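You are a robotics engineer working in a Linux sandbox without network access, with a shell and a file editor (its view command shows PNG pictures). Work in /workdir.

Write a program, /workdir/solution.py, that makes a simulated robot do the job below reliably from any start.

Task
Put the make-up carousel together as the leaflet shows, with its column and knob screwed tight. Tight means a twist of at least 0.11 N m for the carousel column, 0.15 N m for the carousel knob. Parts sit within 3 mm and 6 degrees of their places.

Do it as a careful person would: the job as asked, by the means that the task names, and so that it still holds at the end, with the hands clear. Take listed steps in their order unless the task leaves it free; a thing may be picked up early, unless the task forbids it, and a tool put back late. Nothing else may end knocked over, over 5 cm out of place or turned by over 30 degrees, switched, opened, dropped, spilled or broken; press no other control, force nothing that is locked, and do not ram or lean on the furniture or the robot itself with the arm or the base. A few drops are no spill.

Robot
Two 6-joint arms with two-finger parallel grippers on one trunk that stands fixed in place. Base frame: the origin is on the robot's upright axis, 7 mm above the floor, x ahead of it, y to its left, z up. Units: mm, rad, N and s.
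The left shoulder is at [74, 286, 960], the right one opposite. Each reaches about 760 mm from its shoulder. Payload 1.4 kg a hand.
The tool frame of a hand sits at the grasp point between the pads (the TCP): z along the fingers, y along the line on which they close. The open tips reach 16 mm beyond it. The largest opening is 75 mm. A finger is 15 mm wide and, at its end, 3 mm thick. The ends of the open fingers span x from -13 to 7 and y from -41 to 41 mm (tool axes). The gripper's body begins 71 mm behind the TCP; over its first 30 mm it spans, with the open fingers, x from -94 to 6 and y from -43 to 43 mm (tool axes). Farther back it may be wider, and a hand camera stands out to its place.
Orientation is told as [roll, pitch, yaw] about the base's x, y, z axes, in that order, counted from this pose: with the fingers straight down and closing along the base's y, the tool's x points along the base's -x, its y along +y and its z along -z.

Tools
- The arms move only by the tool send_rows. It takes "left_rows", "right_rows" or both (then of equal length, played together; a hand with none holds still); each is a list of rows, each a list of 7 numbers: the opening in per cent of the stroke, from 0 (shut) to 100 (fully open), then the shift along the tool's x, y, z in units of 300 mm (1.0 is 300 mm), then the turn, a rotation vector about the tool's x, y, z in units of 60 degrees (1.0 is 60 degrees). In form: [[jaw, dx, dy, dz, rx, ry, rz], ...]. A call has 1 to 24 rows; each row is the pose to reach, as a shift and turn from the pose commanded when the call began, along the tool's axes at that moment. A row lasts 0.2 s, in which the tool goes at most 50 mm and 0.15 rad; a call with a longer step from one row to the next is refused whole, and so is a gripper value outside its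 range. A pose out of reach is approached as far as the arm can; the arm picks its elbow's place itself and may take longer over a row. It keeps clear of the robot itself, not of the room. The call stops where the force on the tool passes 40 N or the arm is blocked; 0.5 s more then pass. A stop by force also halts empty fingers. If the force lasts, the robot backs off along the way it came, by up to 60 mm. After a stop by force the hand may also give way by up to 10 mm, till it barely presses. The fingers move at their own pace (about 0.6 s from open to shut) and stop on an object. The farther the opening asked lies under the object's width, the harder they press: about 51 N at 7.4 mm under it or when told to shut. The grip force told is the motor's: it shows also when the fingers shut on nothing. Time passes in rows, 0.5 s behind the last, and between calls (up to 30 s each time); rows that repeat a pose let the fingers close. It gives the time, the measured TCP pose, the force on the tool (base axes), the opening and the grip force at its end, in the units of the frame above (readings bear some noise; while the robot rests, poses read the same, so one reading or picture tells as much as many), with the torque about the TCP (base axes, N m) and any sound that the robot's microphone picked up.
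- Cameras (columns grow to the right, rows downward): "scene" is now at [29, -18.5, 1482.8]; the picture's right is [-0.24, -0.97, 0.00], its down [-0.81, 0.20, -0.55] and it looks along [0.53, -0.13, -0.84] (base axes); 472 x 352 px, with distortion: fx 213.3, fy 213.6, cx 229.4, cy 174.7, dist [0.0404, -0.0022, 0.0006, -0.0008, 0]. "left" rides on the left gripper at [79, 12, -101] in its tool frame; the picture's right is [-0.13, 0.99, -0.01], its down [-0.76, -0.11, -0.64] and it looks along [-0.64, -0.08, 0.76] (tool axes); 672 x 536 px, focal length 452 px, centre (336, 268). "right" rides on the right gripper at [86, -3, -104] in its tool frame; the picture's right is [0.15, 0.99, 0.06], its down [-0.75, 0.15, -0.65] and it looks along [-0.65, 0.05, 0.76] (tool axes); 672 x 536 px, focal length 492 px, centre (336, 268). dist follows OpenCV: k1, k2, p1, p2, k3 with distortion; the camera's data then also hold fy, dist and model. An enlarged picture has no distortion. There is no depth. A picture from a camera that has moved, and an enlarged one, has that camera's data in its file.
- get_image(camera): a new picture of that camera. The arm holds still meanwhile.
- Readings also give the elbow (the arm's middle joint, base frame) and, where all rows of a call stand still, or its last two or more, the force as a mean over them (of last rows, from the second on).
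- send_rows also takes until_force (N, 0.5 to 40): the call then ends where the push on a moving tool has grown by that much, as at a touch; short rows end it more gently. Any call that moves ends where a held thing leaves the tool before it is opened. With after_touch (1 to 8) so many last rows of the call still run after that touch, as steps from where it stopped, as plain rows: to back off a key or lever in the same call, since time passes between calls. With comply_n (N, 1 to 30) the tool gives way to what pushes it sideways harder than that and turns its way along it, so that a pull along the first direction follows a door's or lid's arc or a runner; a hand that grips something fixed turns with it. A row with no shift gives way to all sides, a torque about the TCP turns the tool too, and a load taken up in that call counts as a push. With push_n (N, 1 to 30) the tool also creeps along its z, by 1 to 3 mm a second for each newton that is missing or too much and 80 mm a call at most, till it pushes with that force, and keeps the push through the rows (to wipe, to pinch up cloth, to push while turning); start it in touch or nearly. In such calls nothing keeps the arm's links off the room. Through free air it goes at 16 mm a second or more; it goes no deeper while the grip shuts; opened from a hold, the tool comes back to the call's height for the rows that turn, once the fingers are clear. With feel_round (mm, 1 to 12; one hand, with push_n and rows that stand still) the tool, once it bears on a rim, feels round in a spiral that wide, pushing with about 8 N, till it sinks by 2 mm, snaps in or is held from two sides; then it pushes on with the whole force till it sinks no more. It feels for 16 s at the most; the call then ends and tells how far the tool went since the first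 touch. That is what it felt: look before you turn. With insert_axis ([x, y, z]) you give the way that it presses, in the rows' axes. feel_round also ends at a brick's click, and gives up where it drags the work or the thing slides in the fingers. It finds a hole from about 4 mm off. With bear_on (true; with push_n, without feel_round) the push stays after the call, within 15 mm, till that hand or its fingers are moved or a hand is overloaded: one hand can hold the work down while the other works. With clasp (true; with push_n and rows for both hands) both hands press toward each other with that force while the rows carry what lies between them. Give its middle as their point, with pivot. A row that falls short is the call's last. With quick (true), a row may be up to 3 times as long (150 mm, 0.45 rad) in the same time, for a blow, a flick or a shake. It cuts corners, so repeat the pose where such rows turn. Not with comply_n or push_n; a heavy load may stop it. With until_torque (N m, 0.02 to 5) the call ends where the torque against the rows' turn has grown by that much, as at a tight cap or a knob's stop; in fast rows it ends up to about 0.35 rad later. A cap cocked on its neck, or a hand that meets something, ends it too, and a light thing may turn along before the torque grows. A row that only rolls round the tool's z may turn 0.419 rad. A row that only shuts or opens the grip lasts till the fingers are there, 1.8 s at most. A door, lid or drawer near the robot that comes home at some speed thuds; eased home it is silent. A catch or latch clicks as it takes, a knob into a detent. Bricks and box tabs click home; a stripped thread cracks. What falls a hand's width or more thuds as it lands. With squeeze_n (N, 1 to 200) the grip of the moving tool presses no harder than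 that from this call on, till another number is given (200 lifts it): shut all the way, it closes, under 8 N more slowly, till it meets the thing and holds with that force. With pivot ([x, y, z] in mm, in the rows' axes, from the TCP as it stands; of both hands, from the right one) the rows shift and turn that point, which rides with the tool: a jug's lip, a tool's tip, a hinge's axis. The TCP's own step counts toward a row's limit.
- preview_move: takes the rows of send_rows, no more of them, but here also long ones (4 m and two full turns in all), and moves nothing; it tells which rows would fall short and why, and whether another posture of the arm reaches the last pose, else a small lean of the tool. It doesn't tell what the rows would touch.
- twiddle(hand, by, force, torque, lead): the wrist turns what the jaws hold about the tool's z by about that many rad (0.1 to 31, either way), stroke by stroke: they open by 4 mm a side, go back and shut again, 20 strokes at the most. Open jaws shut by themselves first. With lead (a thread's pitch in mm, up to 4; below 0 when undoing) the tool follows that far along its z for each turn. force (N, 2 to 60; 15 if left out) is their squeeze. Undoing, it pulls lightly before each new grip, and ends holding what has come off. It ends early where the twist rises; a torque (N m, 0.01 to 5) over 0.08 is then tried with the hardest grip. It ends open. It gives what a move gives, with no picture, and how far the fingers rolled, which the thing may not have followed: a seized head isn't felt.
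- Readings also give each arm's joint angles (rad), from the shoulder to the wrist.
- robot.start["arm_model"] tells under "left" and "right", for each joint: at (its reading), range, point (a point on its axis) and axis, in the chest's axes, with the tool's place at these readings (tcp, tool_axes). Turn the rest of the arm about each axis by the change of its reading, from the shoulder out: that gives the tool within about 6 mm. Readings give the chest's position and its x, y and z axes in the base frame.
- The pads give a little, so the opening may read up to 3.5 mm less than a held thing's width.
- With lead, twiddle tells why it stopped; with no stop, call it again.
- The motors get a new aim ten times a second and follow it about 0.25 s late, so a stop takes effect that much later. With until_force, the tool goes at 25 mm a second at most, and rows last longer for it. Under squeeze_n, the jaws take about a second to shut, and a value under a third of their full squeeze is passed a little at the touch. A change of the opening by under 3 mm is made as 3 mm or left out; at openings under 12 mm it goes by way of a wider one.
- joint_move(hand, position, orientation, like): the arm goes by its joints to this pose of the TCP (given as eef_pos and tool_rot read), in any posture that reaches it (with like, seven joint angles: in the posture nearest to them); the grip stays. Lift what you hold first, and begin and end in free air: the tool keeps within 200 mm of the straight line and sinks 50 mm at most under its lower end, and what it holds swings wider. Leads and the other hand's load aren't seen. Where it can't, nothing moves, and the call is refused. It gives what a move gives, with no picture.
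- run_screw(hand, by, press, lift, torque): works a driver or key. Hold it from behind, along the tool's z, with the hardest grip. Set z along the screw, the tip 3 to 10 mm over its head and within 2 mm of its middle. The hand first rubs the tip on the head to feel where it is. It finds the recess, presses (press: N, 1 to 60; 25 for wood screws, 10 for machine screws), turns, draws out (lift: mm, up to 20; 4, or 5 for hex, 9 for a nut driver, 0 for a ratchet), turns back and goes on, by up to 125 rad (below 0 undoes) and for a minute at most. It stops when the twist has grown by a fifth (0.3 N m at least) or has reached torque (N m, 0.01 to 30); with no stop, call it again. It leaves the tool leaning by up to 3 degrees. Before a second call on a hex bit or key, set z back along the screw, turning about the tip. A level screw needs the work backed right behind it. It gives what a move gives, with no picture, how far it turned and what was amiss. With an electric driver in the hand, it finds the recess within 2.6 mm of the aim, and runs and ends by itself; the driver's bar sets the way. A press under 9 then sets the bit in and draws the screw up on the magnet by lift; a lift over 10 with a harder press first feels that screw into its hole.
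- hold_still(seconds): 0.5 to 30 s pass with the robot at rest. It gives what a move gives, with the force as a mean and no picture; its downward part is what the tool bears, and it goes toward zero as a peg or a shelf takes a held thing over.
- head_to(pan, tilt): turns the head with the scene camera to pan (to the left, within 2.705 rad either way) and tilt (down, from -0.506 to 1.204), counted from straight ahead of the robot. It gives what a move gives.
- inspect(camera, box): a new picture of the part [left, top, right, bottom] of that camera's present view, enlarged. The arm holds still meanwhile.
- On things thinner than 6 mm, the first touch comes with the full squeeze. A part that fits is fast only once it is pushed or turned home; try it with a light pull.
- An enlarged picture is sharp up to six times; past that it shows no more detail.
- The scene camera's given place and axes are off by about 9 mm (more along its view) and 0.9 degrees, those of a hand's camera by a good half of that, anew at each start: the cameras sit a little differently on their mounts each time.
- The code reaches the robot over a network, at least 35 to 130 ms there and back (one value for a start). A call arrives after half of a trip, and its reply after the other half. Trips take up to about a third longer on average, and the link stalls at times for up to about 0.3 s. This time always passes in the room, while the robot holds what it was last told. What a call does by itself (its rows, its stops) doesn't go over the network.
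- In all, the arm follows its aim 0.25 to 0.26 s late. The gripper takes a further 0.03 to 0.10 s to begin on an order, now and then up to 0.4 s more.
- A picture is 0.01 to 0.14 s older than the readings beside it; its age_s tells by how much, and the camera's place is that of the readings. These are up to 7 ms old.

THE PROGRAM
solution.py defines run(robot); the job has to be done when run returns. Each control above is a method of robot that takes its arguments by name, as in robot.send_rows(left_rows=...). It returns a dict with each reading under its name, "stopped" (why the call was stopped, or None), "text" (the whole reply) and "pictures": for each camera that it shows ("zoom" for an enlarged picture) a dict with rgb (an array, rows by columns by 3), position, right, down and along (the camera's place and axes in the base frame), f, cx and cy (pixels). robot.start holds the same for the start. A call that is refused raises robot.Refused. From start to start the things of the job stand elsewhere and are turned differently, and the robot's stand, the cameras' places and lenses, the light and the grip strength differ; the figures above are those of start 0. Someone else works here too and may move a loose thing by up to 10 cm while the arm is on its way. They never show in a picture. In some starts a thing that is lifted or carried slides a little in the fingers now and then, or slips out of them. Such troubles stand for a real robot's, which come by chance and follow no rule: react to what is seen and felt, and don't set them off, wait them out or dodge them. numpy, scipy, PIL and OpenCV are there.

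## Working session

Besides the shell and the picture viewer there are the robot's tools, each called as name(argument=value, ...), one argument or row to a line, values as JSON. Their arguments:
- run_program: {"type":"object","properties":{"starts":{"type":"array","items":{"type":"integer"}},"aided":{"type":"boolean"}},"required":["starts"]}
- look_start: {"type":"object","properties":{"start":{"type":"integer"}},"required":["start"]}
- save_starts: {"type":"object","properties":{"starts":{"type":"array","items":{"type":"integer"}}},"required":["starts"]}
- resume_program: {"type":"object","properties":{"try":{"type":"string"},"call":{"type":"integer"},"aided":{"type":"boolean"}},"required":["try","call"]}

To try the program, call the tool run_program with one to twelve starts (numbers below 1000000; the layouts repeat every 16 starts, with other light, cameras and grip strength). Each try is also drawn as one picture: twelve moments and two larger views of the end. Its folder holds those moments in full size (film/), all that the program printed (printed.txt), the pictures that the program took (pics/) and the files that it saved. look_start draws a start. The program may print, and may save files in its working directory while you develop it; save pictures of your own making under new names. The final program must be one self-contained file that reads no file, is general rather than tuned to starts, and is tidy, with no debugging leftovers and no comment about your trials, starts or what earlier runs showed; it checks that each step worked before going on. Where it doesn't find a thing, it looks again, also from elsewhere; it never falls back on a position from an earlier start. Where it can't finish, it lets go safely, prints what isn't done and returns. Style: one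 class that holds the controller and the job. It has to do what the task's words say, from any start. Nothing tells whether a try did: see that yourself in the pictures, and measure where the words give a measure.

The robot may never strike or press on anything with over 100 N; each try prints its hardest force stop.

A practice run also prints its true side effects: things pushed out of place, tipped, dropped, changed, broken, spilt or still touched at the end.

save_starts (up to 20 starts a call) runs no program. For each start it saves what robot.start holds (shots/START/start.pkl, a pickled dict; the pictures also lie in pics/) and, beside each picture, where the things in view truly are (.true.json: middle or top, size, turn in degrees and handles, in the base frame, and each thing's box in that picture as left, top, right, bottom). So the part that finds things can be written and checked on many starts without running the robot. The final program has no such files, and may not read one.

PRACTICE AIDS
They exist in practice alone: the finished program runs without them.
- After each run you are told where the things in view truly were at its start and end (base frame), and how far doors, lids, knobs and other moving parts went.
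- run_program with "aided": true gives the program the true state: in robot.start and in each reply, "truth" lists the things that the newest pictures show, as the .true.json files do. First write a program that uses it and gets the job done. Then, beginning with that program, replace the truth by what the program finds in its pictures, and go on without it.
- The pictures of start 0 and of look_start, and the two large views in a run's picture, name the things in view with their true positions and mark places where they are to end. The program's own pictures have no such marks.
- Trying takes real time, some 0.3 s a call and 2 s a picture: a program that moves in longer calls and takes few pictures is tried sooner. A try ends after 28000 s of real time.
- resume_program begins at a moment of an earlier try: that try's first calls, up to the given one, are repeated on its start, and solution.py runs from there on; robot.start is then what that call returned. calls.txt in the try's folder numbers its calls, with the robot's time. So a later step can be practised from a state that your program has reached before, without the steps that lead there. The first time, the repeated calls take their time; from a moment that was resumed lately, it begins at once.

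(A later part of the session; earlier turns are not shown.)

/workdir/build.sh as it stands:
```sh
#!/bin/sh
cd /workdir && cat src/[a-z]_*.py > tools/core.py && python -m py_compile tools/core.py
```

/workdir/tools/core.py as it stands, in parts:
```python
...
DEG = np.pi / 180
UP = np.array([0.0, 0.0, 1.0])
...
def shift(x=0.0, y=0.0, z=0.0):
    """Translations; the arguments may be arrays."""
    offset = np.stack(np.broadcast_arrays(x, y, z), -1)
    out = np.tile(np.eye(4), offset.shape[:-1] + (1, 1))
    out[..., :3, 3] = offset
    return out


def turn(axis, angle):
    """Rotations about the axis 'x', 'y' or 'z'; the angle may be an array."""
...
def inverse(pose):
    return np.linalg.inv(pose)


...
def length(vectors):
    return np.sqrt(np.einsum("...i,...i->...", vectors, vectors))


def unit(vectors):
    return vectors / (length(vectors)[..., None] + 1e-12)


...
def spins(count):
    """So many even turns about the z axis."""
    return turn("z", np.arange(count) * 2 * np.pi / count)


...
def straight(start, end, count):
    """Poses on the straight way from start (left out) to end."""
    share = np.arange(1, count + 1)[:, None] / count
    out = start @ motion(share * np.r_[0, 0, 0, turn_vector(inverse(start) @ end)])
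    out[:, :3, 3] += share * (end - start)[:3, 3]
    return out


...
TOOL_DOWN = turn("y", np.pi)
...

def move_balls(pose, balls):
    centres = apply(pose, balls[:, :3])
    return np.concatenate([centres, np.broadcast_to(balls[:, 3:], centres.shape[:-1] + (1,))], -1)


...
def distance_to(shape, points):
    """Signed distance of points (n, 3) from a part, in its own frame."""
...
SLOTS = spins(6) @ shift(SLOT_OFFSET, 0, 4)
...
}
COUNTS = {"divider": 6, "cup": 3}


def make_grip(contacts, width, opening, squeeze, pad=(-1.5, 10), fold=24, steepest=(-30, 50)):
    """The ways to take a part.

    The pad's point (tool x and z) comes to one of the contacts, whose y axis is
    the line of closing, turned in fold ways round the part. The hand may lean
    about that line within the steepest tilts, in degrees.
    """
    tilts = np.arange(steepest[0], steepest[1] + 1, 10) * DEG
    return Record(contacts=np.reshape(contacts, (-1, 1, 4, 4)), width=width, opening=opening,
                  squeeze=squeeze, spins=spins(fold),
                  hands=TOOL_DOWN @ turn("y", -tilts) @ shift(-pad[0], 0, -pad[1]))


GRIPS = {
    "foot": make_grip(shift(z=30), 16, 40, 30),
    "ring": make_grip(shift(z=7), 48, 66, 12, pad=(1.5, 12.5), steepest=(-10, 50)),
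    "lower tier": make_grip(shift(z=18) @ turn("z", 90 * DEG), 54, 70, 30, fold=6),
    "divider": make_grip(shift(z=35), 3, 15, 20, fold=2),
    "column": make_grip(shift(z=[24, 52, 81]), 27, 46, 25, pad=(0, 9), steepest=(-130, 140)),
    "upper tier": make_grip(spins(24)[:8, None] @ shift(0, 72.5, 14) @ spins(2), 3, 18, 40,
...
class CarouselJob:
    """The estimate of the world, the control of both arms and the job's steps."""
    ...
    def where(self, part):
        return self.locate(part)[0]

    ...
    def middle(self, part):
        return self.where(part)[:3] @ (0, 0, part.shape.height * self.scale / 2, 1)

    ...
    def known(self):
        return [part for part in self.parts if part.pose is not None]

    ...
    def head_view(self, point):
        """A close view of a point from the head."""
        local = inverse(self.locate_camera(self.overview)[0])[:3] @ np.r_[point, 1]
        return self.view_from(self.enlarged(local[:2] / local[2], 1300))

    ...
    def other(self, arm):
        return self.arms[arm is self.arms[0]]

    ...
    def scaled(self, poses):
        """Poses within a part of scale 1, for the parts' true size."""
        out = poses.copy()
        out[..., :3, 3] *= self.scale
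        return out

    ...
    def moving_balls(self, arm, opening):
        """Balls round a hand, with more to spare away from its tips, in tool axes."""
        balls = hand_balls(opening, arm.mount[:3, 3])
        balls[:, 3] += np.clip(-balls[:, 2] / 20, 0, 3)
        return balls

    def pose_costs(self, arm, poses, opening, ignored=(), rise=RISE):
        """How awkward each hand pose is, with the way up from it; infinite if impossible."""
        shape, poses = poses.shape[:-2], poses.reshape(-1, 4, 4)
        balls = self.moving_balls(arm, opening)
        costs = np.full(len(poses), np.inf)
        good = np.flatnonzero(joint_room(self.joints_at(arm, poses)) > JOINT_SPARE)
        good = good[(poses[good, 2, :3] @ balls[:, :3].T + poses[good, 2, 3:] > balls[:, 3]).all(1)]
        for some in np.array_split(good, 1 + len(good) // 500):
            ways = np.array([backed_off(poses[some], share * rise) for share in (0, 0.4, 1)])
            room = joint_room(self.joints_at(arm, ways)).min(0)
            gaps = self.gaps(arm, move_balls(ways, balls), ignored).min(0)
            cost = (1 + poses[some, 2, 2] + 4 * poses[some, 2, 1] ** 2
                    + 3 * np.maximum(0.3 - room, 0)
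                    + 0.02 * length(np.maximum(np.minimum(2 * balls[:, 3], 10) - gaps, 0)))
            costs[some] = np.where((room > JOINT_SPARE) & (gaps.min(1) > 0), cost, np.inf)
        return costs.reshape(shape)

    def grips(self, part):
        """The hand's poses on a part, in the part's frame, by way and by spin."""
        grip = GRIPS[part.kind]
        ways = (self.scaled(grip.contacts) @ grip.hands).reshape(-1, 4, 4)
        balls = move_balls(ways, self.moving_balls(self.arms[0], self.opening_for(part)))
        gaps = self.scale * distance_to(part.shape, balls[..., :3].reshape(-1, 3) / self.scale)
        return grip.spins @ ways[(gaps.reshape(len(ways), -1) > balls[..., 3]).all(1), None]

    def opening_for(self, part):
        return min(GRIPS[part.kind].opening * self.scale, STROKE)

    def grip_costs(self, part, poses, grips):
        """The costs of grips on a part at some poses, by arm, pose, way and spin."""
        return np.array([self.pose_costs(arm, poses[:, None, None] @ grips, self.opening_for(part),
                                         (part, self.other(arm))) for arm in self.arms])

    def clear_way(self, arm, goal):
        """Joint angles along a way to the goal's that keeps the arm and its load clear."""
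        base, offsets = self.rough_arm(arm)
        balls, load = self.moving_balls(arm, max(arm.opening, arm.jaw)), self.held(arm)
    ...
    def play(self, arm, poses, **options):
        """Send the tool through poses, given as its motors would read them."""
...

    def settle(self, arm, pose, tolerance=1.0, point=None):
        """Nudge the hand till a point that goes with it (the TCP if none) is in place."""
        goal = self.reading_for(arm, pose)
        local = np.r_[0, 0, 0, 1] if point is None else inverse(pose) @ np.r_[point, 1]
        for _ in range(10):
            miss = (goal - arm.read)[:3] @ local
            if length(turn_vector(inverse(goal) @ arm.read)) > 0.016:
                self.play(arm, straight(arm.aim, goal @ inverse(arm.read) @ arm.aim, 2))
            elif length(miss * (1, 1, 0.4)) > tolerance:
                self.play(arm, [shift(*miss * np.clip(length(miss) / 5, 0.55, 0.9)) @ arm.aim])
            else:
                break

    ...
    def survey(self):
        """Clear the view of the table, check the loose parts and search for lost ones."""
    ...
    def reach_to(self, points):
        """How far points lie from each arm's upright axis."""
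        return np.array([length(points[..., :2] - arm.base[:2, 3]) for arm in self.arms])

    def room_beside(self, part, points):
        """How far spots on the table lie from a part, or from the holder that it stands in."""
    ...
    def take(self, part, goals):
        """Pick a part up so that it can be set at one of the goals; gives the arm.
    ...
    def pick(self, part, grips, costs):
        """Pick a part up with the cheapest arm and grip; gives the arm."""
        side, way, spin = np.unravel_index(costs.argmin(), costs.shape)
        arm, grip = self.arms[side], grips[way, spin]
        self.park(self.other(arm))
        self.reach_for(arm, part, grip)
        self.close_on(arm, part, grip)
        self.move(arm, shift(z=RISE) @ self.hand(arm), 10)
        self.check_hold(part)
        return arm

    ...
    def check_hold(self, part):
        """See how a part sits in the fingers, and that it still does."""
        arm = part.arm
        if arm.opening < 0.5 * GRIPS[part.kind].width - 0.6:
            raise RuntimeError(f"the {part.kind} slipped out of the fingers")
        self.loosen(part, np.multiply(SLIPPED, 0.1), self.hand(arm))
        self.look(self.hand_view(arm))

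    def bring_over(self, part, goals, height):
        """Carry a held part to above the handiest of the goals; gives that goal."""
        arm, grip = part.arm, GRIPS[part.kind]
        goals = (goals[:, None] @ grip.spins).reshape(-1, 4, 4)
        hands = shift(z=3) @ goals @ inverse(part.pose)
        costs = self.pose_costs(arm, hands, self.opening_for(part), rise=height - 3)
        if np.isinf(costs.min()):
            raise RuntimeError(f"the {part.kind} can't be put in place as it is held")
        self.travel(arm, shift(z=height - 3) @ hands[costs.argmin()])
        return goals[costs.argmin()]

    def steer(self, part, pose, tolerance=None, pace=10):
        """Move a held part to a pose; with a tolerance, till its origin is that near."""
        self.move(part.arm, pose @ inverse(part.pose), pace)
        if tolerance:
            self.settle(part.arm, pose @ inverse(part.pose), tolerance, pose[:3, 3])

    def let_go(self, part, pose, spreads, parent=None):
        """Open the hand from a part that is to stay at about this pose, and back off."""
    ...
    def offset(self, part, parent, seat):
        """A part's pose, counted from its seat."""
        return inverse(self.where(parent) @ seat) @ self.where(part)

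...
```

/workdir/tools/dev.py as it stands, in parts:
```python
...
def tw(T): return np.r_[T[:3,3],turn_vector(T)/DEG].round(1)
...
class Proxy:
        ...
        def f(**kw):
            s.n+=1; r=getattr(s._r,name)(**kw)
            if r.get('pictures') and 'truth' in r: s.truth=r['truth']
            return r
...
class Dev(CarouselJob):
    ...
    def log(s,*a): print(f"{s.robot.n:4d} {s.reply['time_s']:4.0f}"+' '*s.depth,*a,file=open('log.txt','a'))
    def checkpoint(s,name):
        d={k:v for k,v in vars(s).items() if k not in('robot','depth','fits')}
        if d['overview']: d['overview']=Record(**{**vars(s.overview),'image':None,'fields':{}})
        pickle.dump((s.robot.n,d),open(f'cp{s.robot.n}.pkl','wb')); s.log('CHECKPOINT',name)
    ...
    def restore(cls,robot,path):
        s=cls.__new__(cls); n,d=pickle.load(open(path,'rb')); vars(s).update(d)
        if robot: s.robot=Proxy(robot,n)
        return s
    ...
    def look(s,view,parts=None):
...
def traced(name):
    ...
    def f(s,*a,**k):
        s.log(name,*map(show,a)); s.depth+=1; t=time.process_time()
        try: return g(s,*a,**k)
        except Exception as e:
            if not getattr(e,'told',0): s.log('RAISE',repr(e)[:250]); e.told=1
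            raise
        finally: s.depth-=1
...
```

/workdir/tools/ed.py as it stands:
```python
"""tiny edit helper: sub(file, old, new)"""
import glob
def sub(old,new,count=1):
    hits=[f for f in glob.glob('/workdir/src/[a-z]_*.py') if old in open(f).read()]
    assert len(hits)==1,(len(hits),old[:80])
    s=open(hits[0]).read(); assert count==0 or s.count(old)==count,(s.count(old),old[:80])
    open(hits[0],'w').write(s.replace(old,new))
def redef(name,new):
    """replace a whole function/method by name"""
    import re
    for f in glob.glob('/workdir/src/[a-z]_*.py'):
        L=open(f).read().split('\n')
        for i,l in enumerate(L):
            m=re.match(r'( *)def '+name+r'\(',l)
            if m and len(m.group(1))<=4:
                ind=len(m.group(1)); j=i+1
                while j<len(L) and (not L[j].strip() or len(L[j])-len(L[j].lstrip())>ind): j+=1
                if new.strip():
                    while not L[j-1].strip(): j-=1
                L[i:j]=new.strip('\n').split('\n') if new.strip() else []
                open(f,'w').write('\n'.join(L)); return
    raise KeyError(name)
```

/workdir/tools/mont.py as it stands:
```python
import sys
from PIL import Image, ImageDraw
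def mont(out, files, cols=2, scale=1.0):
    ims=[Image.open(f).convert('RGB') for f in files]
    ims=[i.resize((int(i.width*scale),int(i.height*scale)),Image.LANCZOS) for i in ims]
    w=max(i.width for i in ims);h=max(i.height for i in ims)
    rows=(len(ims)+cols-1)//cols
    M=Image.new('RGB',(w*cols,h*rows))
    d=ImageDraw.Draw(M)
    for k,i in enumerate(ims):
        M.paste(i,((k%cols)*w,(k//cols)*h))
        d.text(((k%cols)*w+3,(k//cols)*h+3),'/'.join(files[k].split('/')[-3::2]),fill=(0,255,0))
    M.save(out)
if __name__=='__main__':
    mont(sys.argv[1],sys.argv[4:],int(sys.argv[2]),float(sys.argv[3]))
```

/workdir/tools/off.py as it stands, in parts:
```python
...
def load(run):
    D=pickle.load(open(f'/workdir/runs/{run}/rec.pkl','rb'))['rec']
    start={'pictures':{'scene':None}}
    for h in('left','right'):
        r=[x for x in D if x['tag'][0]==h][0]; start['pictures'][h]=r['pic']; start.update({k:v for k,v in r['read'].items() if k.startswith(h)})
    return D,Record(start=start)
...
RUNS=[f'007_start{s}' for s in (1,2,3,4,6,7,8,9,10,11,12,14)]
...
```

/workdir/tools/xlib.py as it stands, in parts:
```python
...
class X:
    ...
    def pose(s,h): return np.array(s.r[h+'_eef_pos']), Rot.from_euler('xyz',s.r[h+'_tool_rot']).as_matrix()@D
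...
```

```bash
cd /workdir && ls runs | tail -1; cat runs/013*/log.txt | cut -c1-260
```

```text
013_start9
 239  327 back [ 4.77 -1.64 -1.99] -1.6 [1.6, 0.4, 0.1] [0.0, 0.03, -0.05] 45.5 [([388.0, -114.0, 859.0], 149.0), ([388.0, -114.0, 787.0], 101.0)] []
 240  329 jaw 29.9 13.5
 242  332 cw [-0.75 -0.39 -2.49] 0.07 [-2.7, -1.8, 0.1] [0.06, 0.0, 0.11] 29.9 [([388.0, -113.0, 859.0], 50.0), ([387.0, -113.0, 787.0], 59.0)] []
 244  336 cw [ 1.31  1.56 -2.35] 1.78 [2.3, 2.5, 2.5] [-0.06, 0.04, 0.08] 29.9 [([389.0, -114.0, 859.0], -51.0), ([389.0, -113.0, 787.0], 48.0)] []
 248  343 back [ 5.27 -5.09 -3.6 ] -1.61 [-1.1, -0.8, -1.5] [0.03, -0.01, -0.02] 45.1 [([388.0, -113.0, 859.0], -51.0), ([388.0, -113.0, 787.0], 48.0)] []
 249  345 jaw 30.1 15.4
 251  348 cw [-3.51 -1.99 -3.92] 0.06 [-0.4, 0.2, 1.5] [-0.04, 0.02, 0.06] 30.1 [([388.0, -113.0, 858.0], -149.0), ([388.0, -113.0, 787.0], 41.0)] []
 253  352 cw [ 0.83  3.91 -4.23] 1.78 [-2.4, -0.8, 2.0] [-0.08, 0.04, 0.07] 30.1 [([389.0, -114.0, 858.0], 111.0), ([389.0, -113.0, 787.0], 38.0)] []
 257  359 back [ 4.88 -3.81 -3.52] -1.61 [5.6, 2.7, 0.0] [0.05, 0.08, -0.06] 45.3 [([389.0, -113.0, 858.0], 111.0), ([389.0, -113.0, 787.0], 38.0)] []
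 258  362 jaw 29.7 14.4
 260  365 cw [-2.13 -1.01 -3.49] 0.06 [1.7, 0.3, 3.6] [0.03, 0.05, 0.06] 29.7 [([388.0, -113.0, 858.0], 12.0), ([388.0, -113.0, 787.0], 20.0)] []
 262  369 cw [ 0.06  3.43 -3.72] 1.78 [-3.0, -1.5, 0.4] [0.01, 0.03, 0.09] 29.7 [([389.0, -114.0, 858.0], -89.0), ([389.0, -114.0, 787.0], 18.0)] []
 266  376 back [ 5.35 -4.37 -4.82] -1.6 [0.5, 1.2, -1.7] [0.06, -0.05, -0.06] 44.6 [([389.0, -113.0, 857.0], -89.0), ([389.0, -113.0, 787.0], 18.0)] []
 267  378 jaw 30.1 15.0
 269  382 cw [-2.91 -0.75 -5.77] 0.07 [-5.6, -3.8, 0.8] [0.1, 0.01, 0.1] 30.1 [([388.0, -113.0, 857.0], 173.0), ([387.0, -114.0, 787.0], 13.0)] []
 271  385 cw [ 1.63  2.52 -5.63] 1.78 [2.6, 3.4, 2.3] [-0.03, 0.01, 0.09] 30.1 [([389.0, -114.0, 857.0], 72.0), ([388.0, -113.0, 787.0], 9.0)] []
 275  393 back [ 4.   -3.05 -4.65] -1.61 [3.0, 0.8, 0.8] [0.02, 0.02, -0.02] 45.3 [([388.0, -113.0, 857.0], 72.0), ([388.0, -113.0, 787.0], 9.0)] []
 276  394 jaw 29.9 14.6
 278  398 cw [-2.12 -0.84 -5.7 ] 0.07 [-5.2, -3.3, 0.1] [0.09, 0.03, 0.05] 29.9 [([388.0, -113.0, 857.0], -27.0), ([388.0, -113.0, 787.0], -15.0)] []
 280  402 cw [ 1.34  2.22 -5.63] 1.79 [3.0, 1.6, 3.1] [-0.1, 0.04, 0.05] 29.9 [([389.0, -114.0, 856.0], -127.0), ([389.0, -114.0, 787.0], -20.0)] []
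 282  406 CHECKPOINT x
 284  466 tw [  1.24   3.45 -14.18] 1.98 [0.4, 0.1, -0.7] [0.02, 0.0, 0.04] 75.0 [([389.0, -114.0, 856.0], 146.0), ([389.0, -114.0, 787.0], -23.0)] ['fingers rolled: 1.518', 'strokes: 3']
 284  466 time_s: 466.5
left_eef_pos: [160.6, 570.7, 1001.0]
left_tool_rot: [0.052, -0.037, 1.203]
left_force: [0.5, 0.4, 0.4]
left_mean force: [0.81, 1.02, 0.32]
left_wrist_torque: [0.01, -0.01, -0.03]
left_grip_width: 74.5
left_grip_force: 0.1
left_joint angles: [-1.187, 0.202, 0.0, 1.515, 1.389, 1.625, 0.016]
left_elbow: [86.8, 368.1, 1219.1]
right_eef_pos: [388.9, -106.4, 883.2]
right_tool_rot: [0.141, 0.076, -1.55]
right_force: [0.4, 0.1, -0.7]
right_mean force: [0.05, -0.61, -0.07]
right_wrist_torque: [0.02, 0.0, 0.04]
right_grip_width: 75.0
right_grip_force: 0.2
right_joint angles: [0.419, 0.272, 0.0, 1.934, 0.775, 1.557, 1.976]
right_elbow: [143.0, -263.1, 1213.9]
chest position: [0.0, -0.0, 960.0]
chest axes: [[1.0, 0.0, 0.0], [0.0, 1.0, 0.0], [0.0, 0.0, 1.0]]
head pan, tilt: [-0.002, 0.97]
fingers rolled: 1.518
strokes: 3
```

```bash
cd /workdir
cat > tmp/p2.py <<'E'
import sys; sys.path.insert(0,'tools')
from off import *
for run in RUNS:
    j=pickle.load(open(f'tmp/job{run[9:]}.pkl','rb')); s=j.scale
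    for p in j.known():
        if p is not j.foot and j.room_beside(p,j.spot[None])[0]-94*j.scale<10: p.pose=None
    j.foot.pose=shift(*j.spot); out=f'{run[9:]:2} {j.reach_to(j.spot).round()} '
    D=[p for p in j.known() if p.kind=='divider']; g=j.grips(D[0])
    here=np.array([j.grip_costs(d,j.where(d)[None],g)[1,0].min(1) for d in D])
    for yaw in range(0,360,15):
        j.lower.pose=shift(*j.spot)@shift(z=25*s)@turn('z',yaw*DEG)
        c=j.grip_costs(D[0],j.lower.pose@j.scaled(SLOTS[:1]),g)[1,0].min(1)
        out+=str(np.isfinite((here+c).min(1)).sum())
    print(out)
E
python tmp/p2.py
```

```text
1  [546. 481.] 666666666666666666666666
2  [556. 440.] 666666666666666666666666
3  [511. 429.] 666666666666666666666666
4  [449. 528.] 666666666066666666660066
6  [478. 468.] 666666666666666666666666
7  [556. 440.] 666666666666666666666666
8  [494. 431.] 666666666666666666666666
9  [530. 383.] 666666666666666666666666
10 [517. 458.] 666666666666666666666666
11 [543. 507.] 555555550555555555550555
12 [542. 386.] 666666666666666666666666
14 [424. 516.] 666666666066666666666066
```

```bash
cd /workdir && cat > tmp/e.py <<'E'
import sys; sys.path.insert(0,'tools')
from ed import *
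redef('make_grip','''
def make_grip(contacts, width, opening, squeeze, pad=(-1.5, 10), fold=24, steepest=(-30, 50),
              costs=0):
    """The ways to take a part.

    The pad's point (tool x and z) comes to one of the contacts, whose y axis is
    the line of closing, turned in fold ways round the part. The hand may lean
    about that line within the steepest tilts, in degrees. The costs rank the
    contacts.
    """
    tilts = np.arange(steepest[0], steepest[1] + 1, 10) * DEG
    return Record(contacts=np.reshape(contacts, (-1, 1, 4, 4)), costs=np.reshape(costs, (-1, 1)),
                  width=width, opening=opening, squeeze=squeeze, spins=spins(fold),
                  hands=TOOL_DOWN @ turn("y", -tilts) @ shift(-pad[0], 0, -pad[1]))
''')
sub('make_grip(shift(z=35), 3, 15, 20, fold=2)','make_grip(shift([0, -20, 20], 0, 35), 3, 15, 20, fold=2, costs=(0, 0.6, 0.6))')
sub('''make_grip(shift(z=[24, 52, 81]), 27, 46, 25, pad=(0, 9), steepest=(-130, 140))''','''make_grip(shift(z=[24, 45, 64, 81]), 27, 46, 25, pad=(0, 9), steepest=(-130, 140),
                        costs=(0.1, 0, 0, 0.3))''')
sub('''            cost = (1 + poses[some, 2, 2] + 4 * poses[some, 2, 1] ** 2
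                    + 3 * np.maximum(0.3 - room, 0)
''','''            cost = (3 * np.maximum(0.3 - room, 0)
''')
redef('grips','''
    def grips(self, part):
        """The hand's poses on a part, in the part's frame, by way and spin; and the ways' costs."""
        grip = GRIPS[part.kind]
        ways = self.scaled(grip.contacts) @ grip.hands
        balls = move_balls(ways, self.moving_balls(self.arms[0], self.opening_for(part)))
        gaps = self.scale * distance_to(part.shape, balls[..., :3].reshape(-1, 3) / self.scale)
        clear = (gaps.reshape(balls.shape[:-1]) > balls[..., 3]).all(-1)
        return Record(poses=grip.spins @ ways[clear][:, None], costs=(grip.costs * clear)[clear])
''')
redef('grip_costs','''
    def grip_costs(self, part, poses, grips):
        """The costs of grips on a part at some poses, by arm, pose, way and spin."""
        hands = poses[:, None, None] @ grips.poses
        return grips.costs[:, None] + lean_costs(hands) + [
            self.pose_costs(arm, hands, self.opening_for(part), (part, self.other(arm)))
            for arm in self.arms]
''')
sub('''def move_balls(pose, balls):''','''def lean_costs(hands):
    """How awkward hand poses are for leaning, above all along their line of closing."""
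    return 1 + hands[..., 2, 2] + 4 * hands[..., 2, 1] ** 2


def move_balls(pose, balls):''')
sub("self.arms[side], grips[way, spin]","self.arms[side], grips.poses[way, spin]")
sub("costs = self.pose_costs(arm, hands, self.opening_for(part), rise=height - 3)","costs = lean_costs(hands) + self.pose_costs(arm, hands, self.opening_for(part), rise=height - 3)")
sub('''COUNTS = {"divider": 6, "cup": 3}
''','''COUNTS = {"divider": 6, "cup": 3}
# How high over its seat a part first meets what guides it there.
MOUTHS = {"ring": 34, "lower tier": 23, "divider": 24, "column": 12, "upper tier": 24,
          "knob": 14, "cup": 9}
''')
redef('offer','''
    def insert(self, part, parent, seats):
        """Pick a part up and lead it into the mouth of one of its seats; gives that seat."""
        seats, mouth = self.scaled(seats), MOUTHS[part.kind] * self.scale
        arm = self.take(part, self.where(parent) @ seats)
        frame = self.where(parent)
        seat = inverse(frame) @ self.bring_over(part, frame @ seats, mouth + 30)
        # A divider comes down clear of the hub, then finds its slot by leaning on it.
        outward = unit(seat[:3, 3] * (1, 1, 0)) * (part.kind == "divider")
        for _ in range(5):
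            for spare, tolerance in ((13, 1.5), (3.5, 0.7)):
                self.check_hold(part)
                self.look(self.head_view(self.middle(part)), [part, parent])
                over = shift(*2.5 * outward + (mouth + spare) * UP)
                self.steer(part, self.where(parent) @ over @ seat, tolerance)
            self.nudge(arm, self.where(parent)[:3, :3] @ outward * -4.5, -13 * UP)
            for radius in (3, 6, None):
                if self.offset(part, parent, seat)[2, 3] < mouth - 5.5:
                    return seat
                if radius:
                    self.wiggle(arm, radius)
            self.steer(part, self.where(parent) @ shift(z=mouth + 20) @ seat)
        raise RuntimeError(f"the {part.kind} doesn't go into its seat")
''')
redef('lay_on','''
    def lay_on(self, part, parent, seats):
        seat = self.insert(part, parent, seats)
        self.nudge(part.arm, -(self.offset(part, parent, seat)[2, 3] + 5) * UP)
        if self.offset(part, parent, seat)[2, 3] > 2:
            self.wiggle(part.arm, 4)
        self.let_go(part, self.where(parent) @ seat, (2, 2, 3, 0.04, 0.04, 0.04), parent)
        return seat
''')
sub('''    def settle(self, arm, pose,''','''    def nudge(self, arm, *steps):
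        """Shift the hand's aim slowly by one step after the other."""
        way = [arm.aim]
        for step in steps:
            way += list(straight(way[-1], shift(*step) @ way[-1], int(length(step) / 2.5) + 1))
        self.play(arm, way[1:])

    def wiggle(self, arm, radius):
        """Circle the hand's aim outward to a radius and back to where it was."""
        share = np.arange(1, 25) / 24
        radii, angles = radius * np.sin(np.pi * share), 6 * np.pi * share
        self.play(arm, shift(radii * np.cos(angles), radii * np.sin(angles)) @ arm.aim)

    def settle(self, arm, pose,''')
E
python tmp/e.py; ./build.sh
cat >> tools/dev.py <<'E'
for n in 'insert wiggle brace'.split():
    if hasattr(Dev,n): traced(n)
def _off(s,part,parent,seat):
    r=CarouselJob.offset(s,part,parent,seat); s.log('offset',part.kind,tw(r)); return r
Dev.offset=_off
E
cat > solution.py <<'E'
import sys; sys.path.insert(0,'/workdir/tools')
from dev import *
def run(robot):
    j=Dev.restore(robot,'/workdir/runs/011_start9/cp186.pkl')
    try:
        free=list(SLOTS); D=[p for p in j.parts if p.kind=='divider']; S=[]
        for p in D:
            s=j.lay_on(p,j.lower,np.array(free)); j.offset(p,j.lower,s); S.append(s)
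            free=[f for f in free if length(f[:2,3]-s[:2,3])>20]
        j.survey(); j.look(j.head_view(j.middle(j.lower)))
        for p,s in zip(D,S): j.offset(p,j.lower,s)
        a=j.arms[0]; j.play(a,[a.aim]); j.checkpoint('dividers')
    except Exception: j.log(traceback.format_exc())
E
```

```text
(no output)
```

resume_program(
  try="011_start9",
  call=186,
  aided=true,
)

```text
start 9: the program ran to its end; ended at 446 s after 176 calls; force stops 0; side effects: none; picture: runs/014_start9/film.png
truly, at the start (base frame, mm): carousel foot middle [554.0, -35.0, 761.0], turned -35.0 degrees; ball ring middle [368.0, 106.0, 742.0], turned 3.0 degrees; lower carousel tier middle [605.0, 216.0, 761.0], turned -175.0 degrees; carousel divider middle [361.0, -284.0, 770.0], turned -144.0 degrees; carousel divider middle [373.0, -315.0, 770.0], turned -151.0 degrees; carousel divider middle [409.0, -350.0, 770.0], turned 23.0 degrees; carousel divider middle [423.0, -382.0, 770.0], turned -157.0 degrees; carousel divider middle [430.0, -406.0, 770.0], turned -151.0 degrees; carousel divider middle [465.0, -430.0, 770.0], turned -172.0 degrees; upper carousel tier middle [600.0, -339.0, 747.0], turned -133.0 degrees; brush cup middle [366.0, 206.0, 767.0], turned 61.0 degrees; brush cup middle [441.0, 151.0, 767.0], turned -61.0 degrees; brush cup middle [417.0, 275.0, 767.0], turned -47.0 degrees; carousel column middle [371.0, -120.0, 752.0], turned 143.0 degrees; carousel knob middle [379.0, -45.0, 751.0], turned -145.0 degrees; divider holder middle [416.0, -366.0, 748.0], turned -67.0 degrees
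truly, at the end (base frame, mm): lower carousel tier middle [388.0, -113.0, 787.0], turned 106.0 degrees; carousel divider middle [372.0, -59.0, 792.0], turned -74.0 degrees; carousel divider middle [428.0, -72.0, 792.0], turned -134.0 degrees; carousel divider middle [403.0, -168.0, 792.0], turned 106.0 degrees; carousel divider middle [442.0, -127.0, 792.0], turned 165.0 degrees; carousel divider middle [332.0, -99.0, 792.0], turned 166.0 degrees; carousel divider middle [348.0, -154.0, 792.0], turned -134.0 degrees; upper carousel tier middle [600.0, -339.0, 747.0], turned -133.0 degrees; brush cup middle [366.0, 206.0, 767.0], turned 61.0 degrees; brush cup middle [441.0, 151.0, 767.0], turned -61.0 degrees; brush cup middle [417.0, 275.0, 767.0], turned -47.0 degrees; carousel column middle [542.0, -199.0, 752.0], turned -172.0 degrees; carousel knob middle [357.0, 30.0, 751.0], turned -56.0 degrees; boxed mascara middle [358.0, -578.0, 747.0], turned 52.0 degrees; bamboo tray middle [374.0, 670.0, 754.0], turned -48.0 degrees; pink gift box right front ear middle [358.0, -719.0, 738.0], turned to -0.0 degrees (shut 90.0, open 0.0)
truly, parts that move: pink gift box right front ear turns from 90 (shut) to 0 (open) degrees: -0 at the start, -0 to -0 on the way, -0 at the end
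```

```bash
cd /workdir && ls runs | tail -1; cat runs/014*/log.txt | grep -v "take\|pick\|bring_over\|insert" | cut -c1-170
```

```text
014_start9
 186  258 lay_on divider lower tier #6
 186  258     reach_for right divider [-1.5  0.  45.9]
 188  262      look r 1.7  div60 div68(1.4,1d) div71 div65 div69 div67 col69 upp68
 190  264      settled 1 [-0.1  0.2 -2. ] 0.5d lag [-1. -0. -2.] room 0.71
 191  264      look r 0.7  low57 div68 div66 div67 div64 div62 div61 upp65
 192  266      settled 0 [ 0.1 -0.6 -0. ] 0.5d lag [-1.  0. -2.] room 0.83
 193  268     jaw 2.5 20.0
 195  270     look r 0.5  low58 div*53(2.5,3d) div66 div68 div65 div66 div67 col68 upp67
 197  274   look r 0.3  low64 div*57 col75
 198  274   look H  div*?0 low72
 200  276   settled 1 [-0.5  1.3  0.1] 0.8d lag [ 0. -0. -3.] room 0.64
 201  276   look r 0.5  low63 div*60 col75
 202  276   look H  div*?0 low74
 204  278   settled 1 [-0.5  0.1 -1. ] 0.6d lag [ 0. -1. -2.] room 0.69
 205  280   offset divider [-1.9 -0.9 16.1 -0.2  0.5 -0.1]
 205  280  offset divider [-1.9 -0.9 16.1 -0.2  0.5 -0.1]
 206  282  offset divider [-1.4 -1.7 -1.9 -0.3  0.3 -0.1]
 206  282  let_go divider [ 407.7 -168.4   29.9] [2,2,3,0.04,0.04,0.04] lower tier
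 211  287   look r 0.4  low60 div48(3.1,1d) col75 kno59
 211  287 offset divider [-0.3 -0.  -3.1 -0.1  0.7 -0.2]
 211  287 lay_on divider lower tier #5
 211  287     reach_for right divider [-3.2  0.  45.5]
 213  291      look r 1.4  div63 div73 div57 div63 div62 col61 upp66
 215  293      settled 1 [ 0.2 -0.1  0.1] 0.5d lag [-1. -0. -2.] room 0.89
 216  293      look r 1.2  div64 div67 div64 div67 col72 upp68
 219  296      settled 2 [-0.5 -1.  -1. ] 0.5d lag [-1.  1. -0.] room 0.98
 220  298     jaw 2.5 20.0
 222  300     look r 0.9  div*63(2.5,2d) div68 div62 div61 div63 col67 upp66
 224  303   look r 0.6  low63 div54(1.3,1d) div*54 col68 upp63
 225  303   look H  div*?0 low76
 227  305   settled 1 [ 0.9  0.6 -0.2] 0.3d lag [-1.  2. -2.] room 0.66
 228  305   look r 0.2  low63 div58 div*53 col69 upp62
 229  305   look H  div*?60 low75
 232  308   settled 2 [ 0.3  0.6 -0.9] 0.3d lag [-1.  2. -1.] room 0.70
 233  310   offset divider [ 1.   1.5 17.1 -0.  -0.2  0.1]
 233  310  offset divider [ 1.   1.5 17.1 -0.  -0.2  0.1]
 234  313  offset divider [ 1.1  1.3 -2.9 -0.1 -0.2  0.1]
 234  313  let_go divider [ 449.1 -128.2   30. ] [2,2,3,0.04,0.04,0.04] lower tier
 239  318   look r 0.8  low52 div52 div63 col74 upp64
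 239  318 offset divider [ 0.3  0.8  0.1  0.1 -1.5  0.4]
 239  318 lay_on divider lower tier #4
 239  318     reach_for right divider [-1.5  0.  45.9]
 241  320      look r 1.2  low55 div58 div66 div72 div60 col78 upp68
 243  323      settled 1 [-1.1 -0.1 -0.3] 0.3d lag [ 0. -1.  0.] room 0.83
 244  323      look r 0.4  low62 div67 div58 col51 upp70
 245  325      settled 0 [0.4 0.1 1.4] 0.4d lag [-0. -1. -2.] room 0.94
 246  326     jaw 2.5 19.3
 248  328     look r 0.2  low65 div*61(1.6,1d) div75 div57 col66 upp70
 250  332   look r 0.6  low65 div*52 kno54 cup58
 251  332   look H  div*?84 low70
 253  334   settled 1 [-1.1  1.1 -2.2] 0.6d lag [-0. -0.  2.] room 0.56
 254  334   look r 0.4  low62 div*52 kno55 cup58
 255  334   look H  div*?0 low71
 260  338   settled 4 [0.  0.6 0.5] 0.3d lag [ 1. -0. -1.] room 0.57
 261  340   offset divider [ 0.1 -0.4 18.5  0.1  0.   0.2]
 261  340  offset divider [ 0.1 -0.4 18.5  0.1  0.   0.2]
 262  343  offset divider [ 0.1 -1.4 -1.1  0.   0.1  0.1]
 262  343  let_go divider [376.9 -58.8  30. ] [2,2,3,0.04,0.04,0.04] lower tier
 267  348   look r 0.9  low61 div48(2.7,1d) kno54
 267  348 offset divider [-1.1 -1.  -2.2 -0.4  1.3  0.4]
 267  348 lay_on divider lower tier #3
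 267  348     reach_for right divider [-1.5  0.  45.9]
 269  352      look r 2.5  div59 div63 col66 upp65
 272  355      settled 2 [ 0.4 -0.9 -0.8] 0.4d lag [-2.  0. -2.] room 0.53
 273  355      look r 0.6  div57 div55 col61 upp60
 277  359      settled 3 [ 0.4 -1.2 -0.9] 0.6d lag [-0.  2. -2.] room 0.63
 278  361     jaw 2.5 20.6
 280  363     look r 0.6  div*66 div59 col65 upp60
 282  366   look r 0.8  low62 div58 div63 div*55(2.9,1d) col60 kno63 cup64
 283  366   look H  div*69 low67
 286  369   settled 2 [-0.4 -0.5 -1. ] 0.2d lag [-0.  1. -0.] room 0.62
 287  369   look r 0.3  low63 div58 div64 div*51 col64 kno67
 288  369   look H  div*72 low67
 289  370   settled 0 [-0.7  0.1  0.5] 0.3d lag [-0.  1. -1.] room 0.64
 290  372   offset divider [ 0.6  0.4 16.5 -0.   0.3  0.1]
 290  372  offset divider [ 0.6  0.4 16.5 -0.   0.3  0.1]
 291  374  offset divider [ 1.4  0.  -1.  -0.   0.1  0.1]
 291  374  let_go divider [ 353.9 -154.2   30.2] [2,2,3,0.04,0.04,0.04] lower tier
 296  379   look r 0.9  low59 div58 div51 div55(1.3,1d) div61(3.0,2d) col59
 296  379 offset divider [ 0.5  0.2 -3.  -0.1  1.5  0.7]
 296  379 lay_on divider lower tier #2
 296  379     reach_for right divider [-1.5  0.  45.8]
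 298  382      look r 0.6  div62 div60 col64 upp71
 300  385      settled 1 [-0.2 -0.6 -1.2] 0.3d lag [-1. -1. -2.] room 0.66
 301  385      look r 0.5  div58 div69
 302  386      settled 0 [-0.2 -1.4  0.2] 0.3d lag [-1. -0. -3.] room 0.76
 303  388     jaw 2.5 19.1
 305  390     look r 0.5  div*58(1.5,1d) div61 col70 upp69
 307  393   look r 0.7  low58 div67 div69 div63(1.7,1d) div*58 col63 upp61 kno59
 308  393   look H  div*?63 low68
 309  395   settled 0 [-0.9  0.3 -0.7] 0.2d lag [-2.  0. -1.] room 0.65
 310  395   look r 0.3  low61 div68 div67 div63 div*57 upp63 kno56
 311  395   look H  div*?0 low68
 317  400   settled 5 [-0.2  0.6  0.1] 0.6d lag [-0. -1. -2.] room 0.68
 318  402   offset divider [ 1.   1.  15.  -0.1  0.3 -0. ]
 318  402  offset divider [ 1.   1.  15.  -0.1  0.3 -0. ]
 319  404  offset divider [ 2.   1.1 -2.5 -0.1  0.3 -0.1]
 319  404  let_go divider [337.9 -98.9  30.1] [2,2,3,0.04,0.04,0.04] lower tier
 324  409   look r 0.8  low58 div62 div61 div57 div59 div55(4.1,1d) col77 kno57
 324  409 offset divider [ 0.5  0.6 -4.  -0.4  0.7  0.4]
 324  409 lay_on divider lower tier #1
 324  409     reach_for right divider [-3.2  0.  45.4]
 326  412      look r 0.2  low54 div61 col66 upp67
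 328  414      settled 1 [-0.9 -0.4 -0.5] 0.4d lag [-1. -1. -1.] room 0.92
 329  414      look r 0.4  low53 div58 div62 upp68
 330  416      settled 0 [ 1.1 -0.7 -0.1] 0.3d lag [-3.  0. -2.] room 0.89
 331  417     jaw 2.5 20.0
 333  419     look r 0.7  low51 div60 div45 div*57 upp67
 335  422   look r 0.2  low65 div58 div56 div*60 col78 kno55 cup55 cup61 cup56
 336  422   look H  div*64 low70
 340  426   settled 3 [-0.5  1.  -0.2] 0.6d lag [1. 2. 4.] room 0.66
 341  426   look r 0.5  low65 div59 div53 div*53 col59 kno54 cup61 cup66 cup56
 342  426   look H  div*66 low69
 346  430   settled 3 [-0.7  0.6 -0.8] 0.4d lag [1. 0. 0.] room 0.72
 347  432   offset divider [ 0.   0.5 16.7 -0.3 -0.5  0.2]
 347  432  offset divider [ 0.   0.5 16.7 -0.3 -0.5  0.2]
 348  435  offset divider [ 1.  -0.1 -0.7 -0.3 -0.6  0.1]
 348  435  let_go divider [433.  -72.   29.9] [2,2,3,0.04,0.04,0.04] lower tier
 353  440   look r 0.2  low66 div61 div52 div61(4.1,3d) col71 kno53 cup45 cup60
 353  440 offset divider [-2.  -1.4 -3.2 -1.8  2.5  0.7]
 353  440 survey
 361  444 look H  low69 div78 div64 div68 div75 div63(2.2,1d) div67(3.0,2d) col72 kno54
 361  444 offset divider [-0.2 -0.6 -1.4  0.5 -0.6  0.4]
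 361  444 offset divider [-0.4  0.1 -1.  -0.2  0.6 -0. ]
 361  444 offset divider [-0.9 -0.  -0.7  0.4  0.5  0.1]
 361  444 offset divider [ 0.5 -0.2 -1.1  0.5  0.3  0.3]
 361  444 offset divider [-0.7  0.2 -2.2 -0.2  1.1  0.4]
 361  444 offset divider [ 0.5 -2.9 -3.9 -1.3  1.8 -0.6]
 362  446 CHECKPOINT dividers
```

```bash
cd /workdir && python tools/mont.py tmp/m.png 2 0.95 runs/014_start9/o0{195,201,324,353}.jpg
```

```text
(no output)
```

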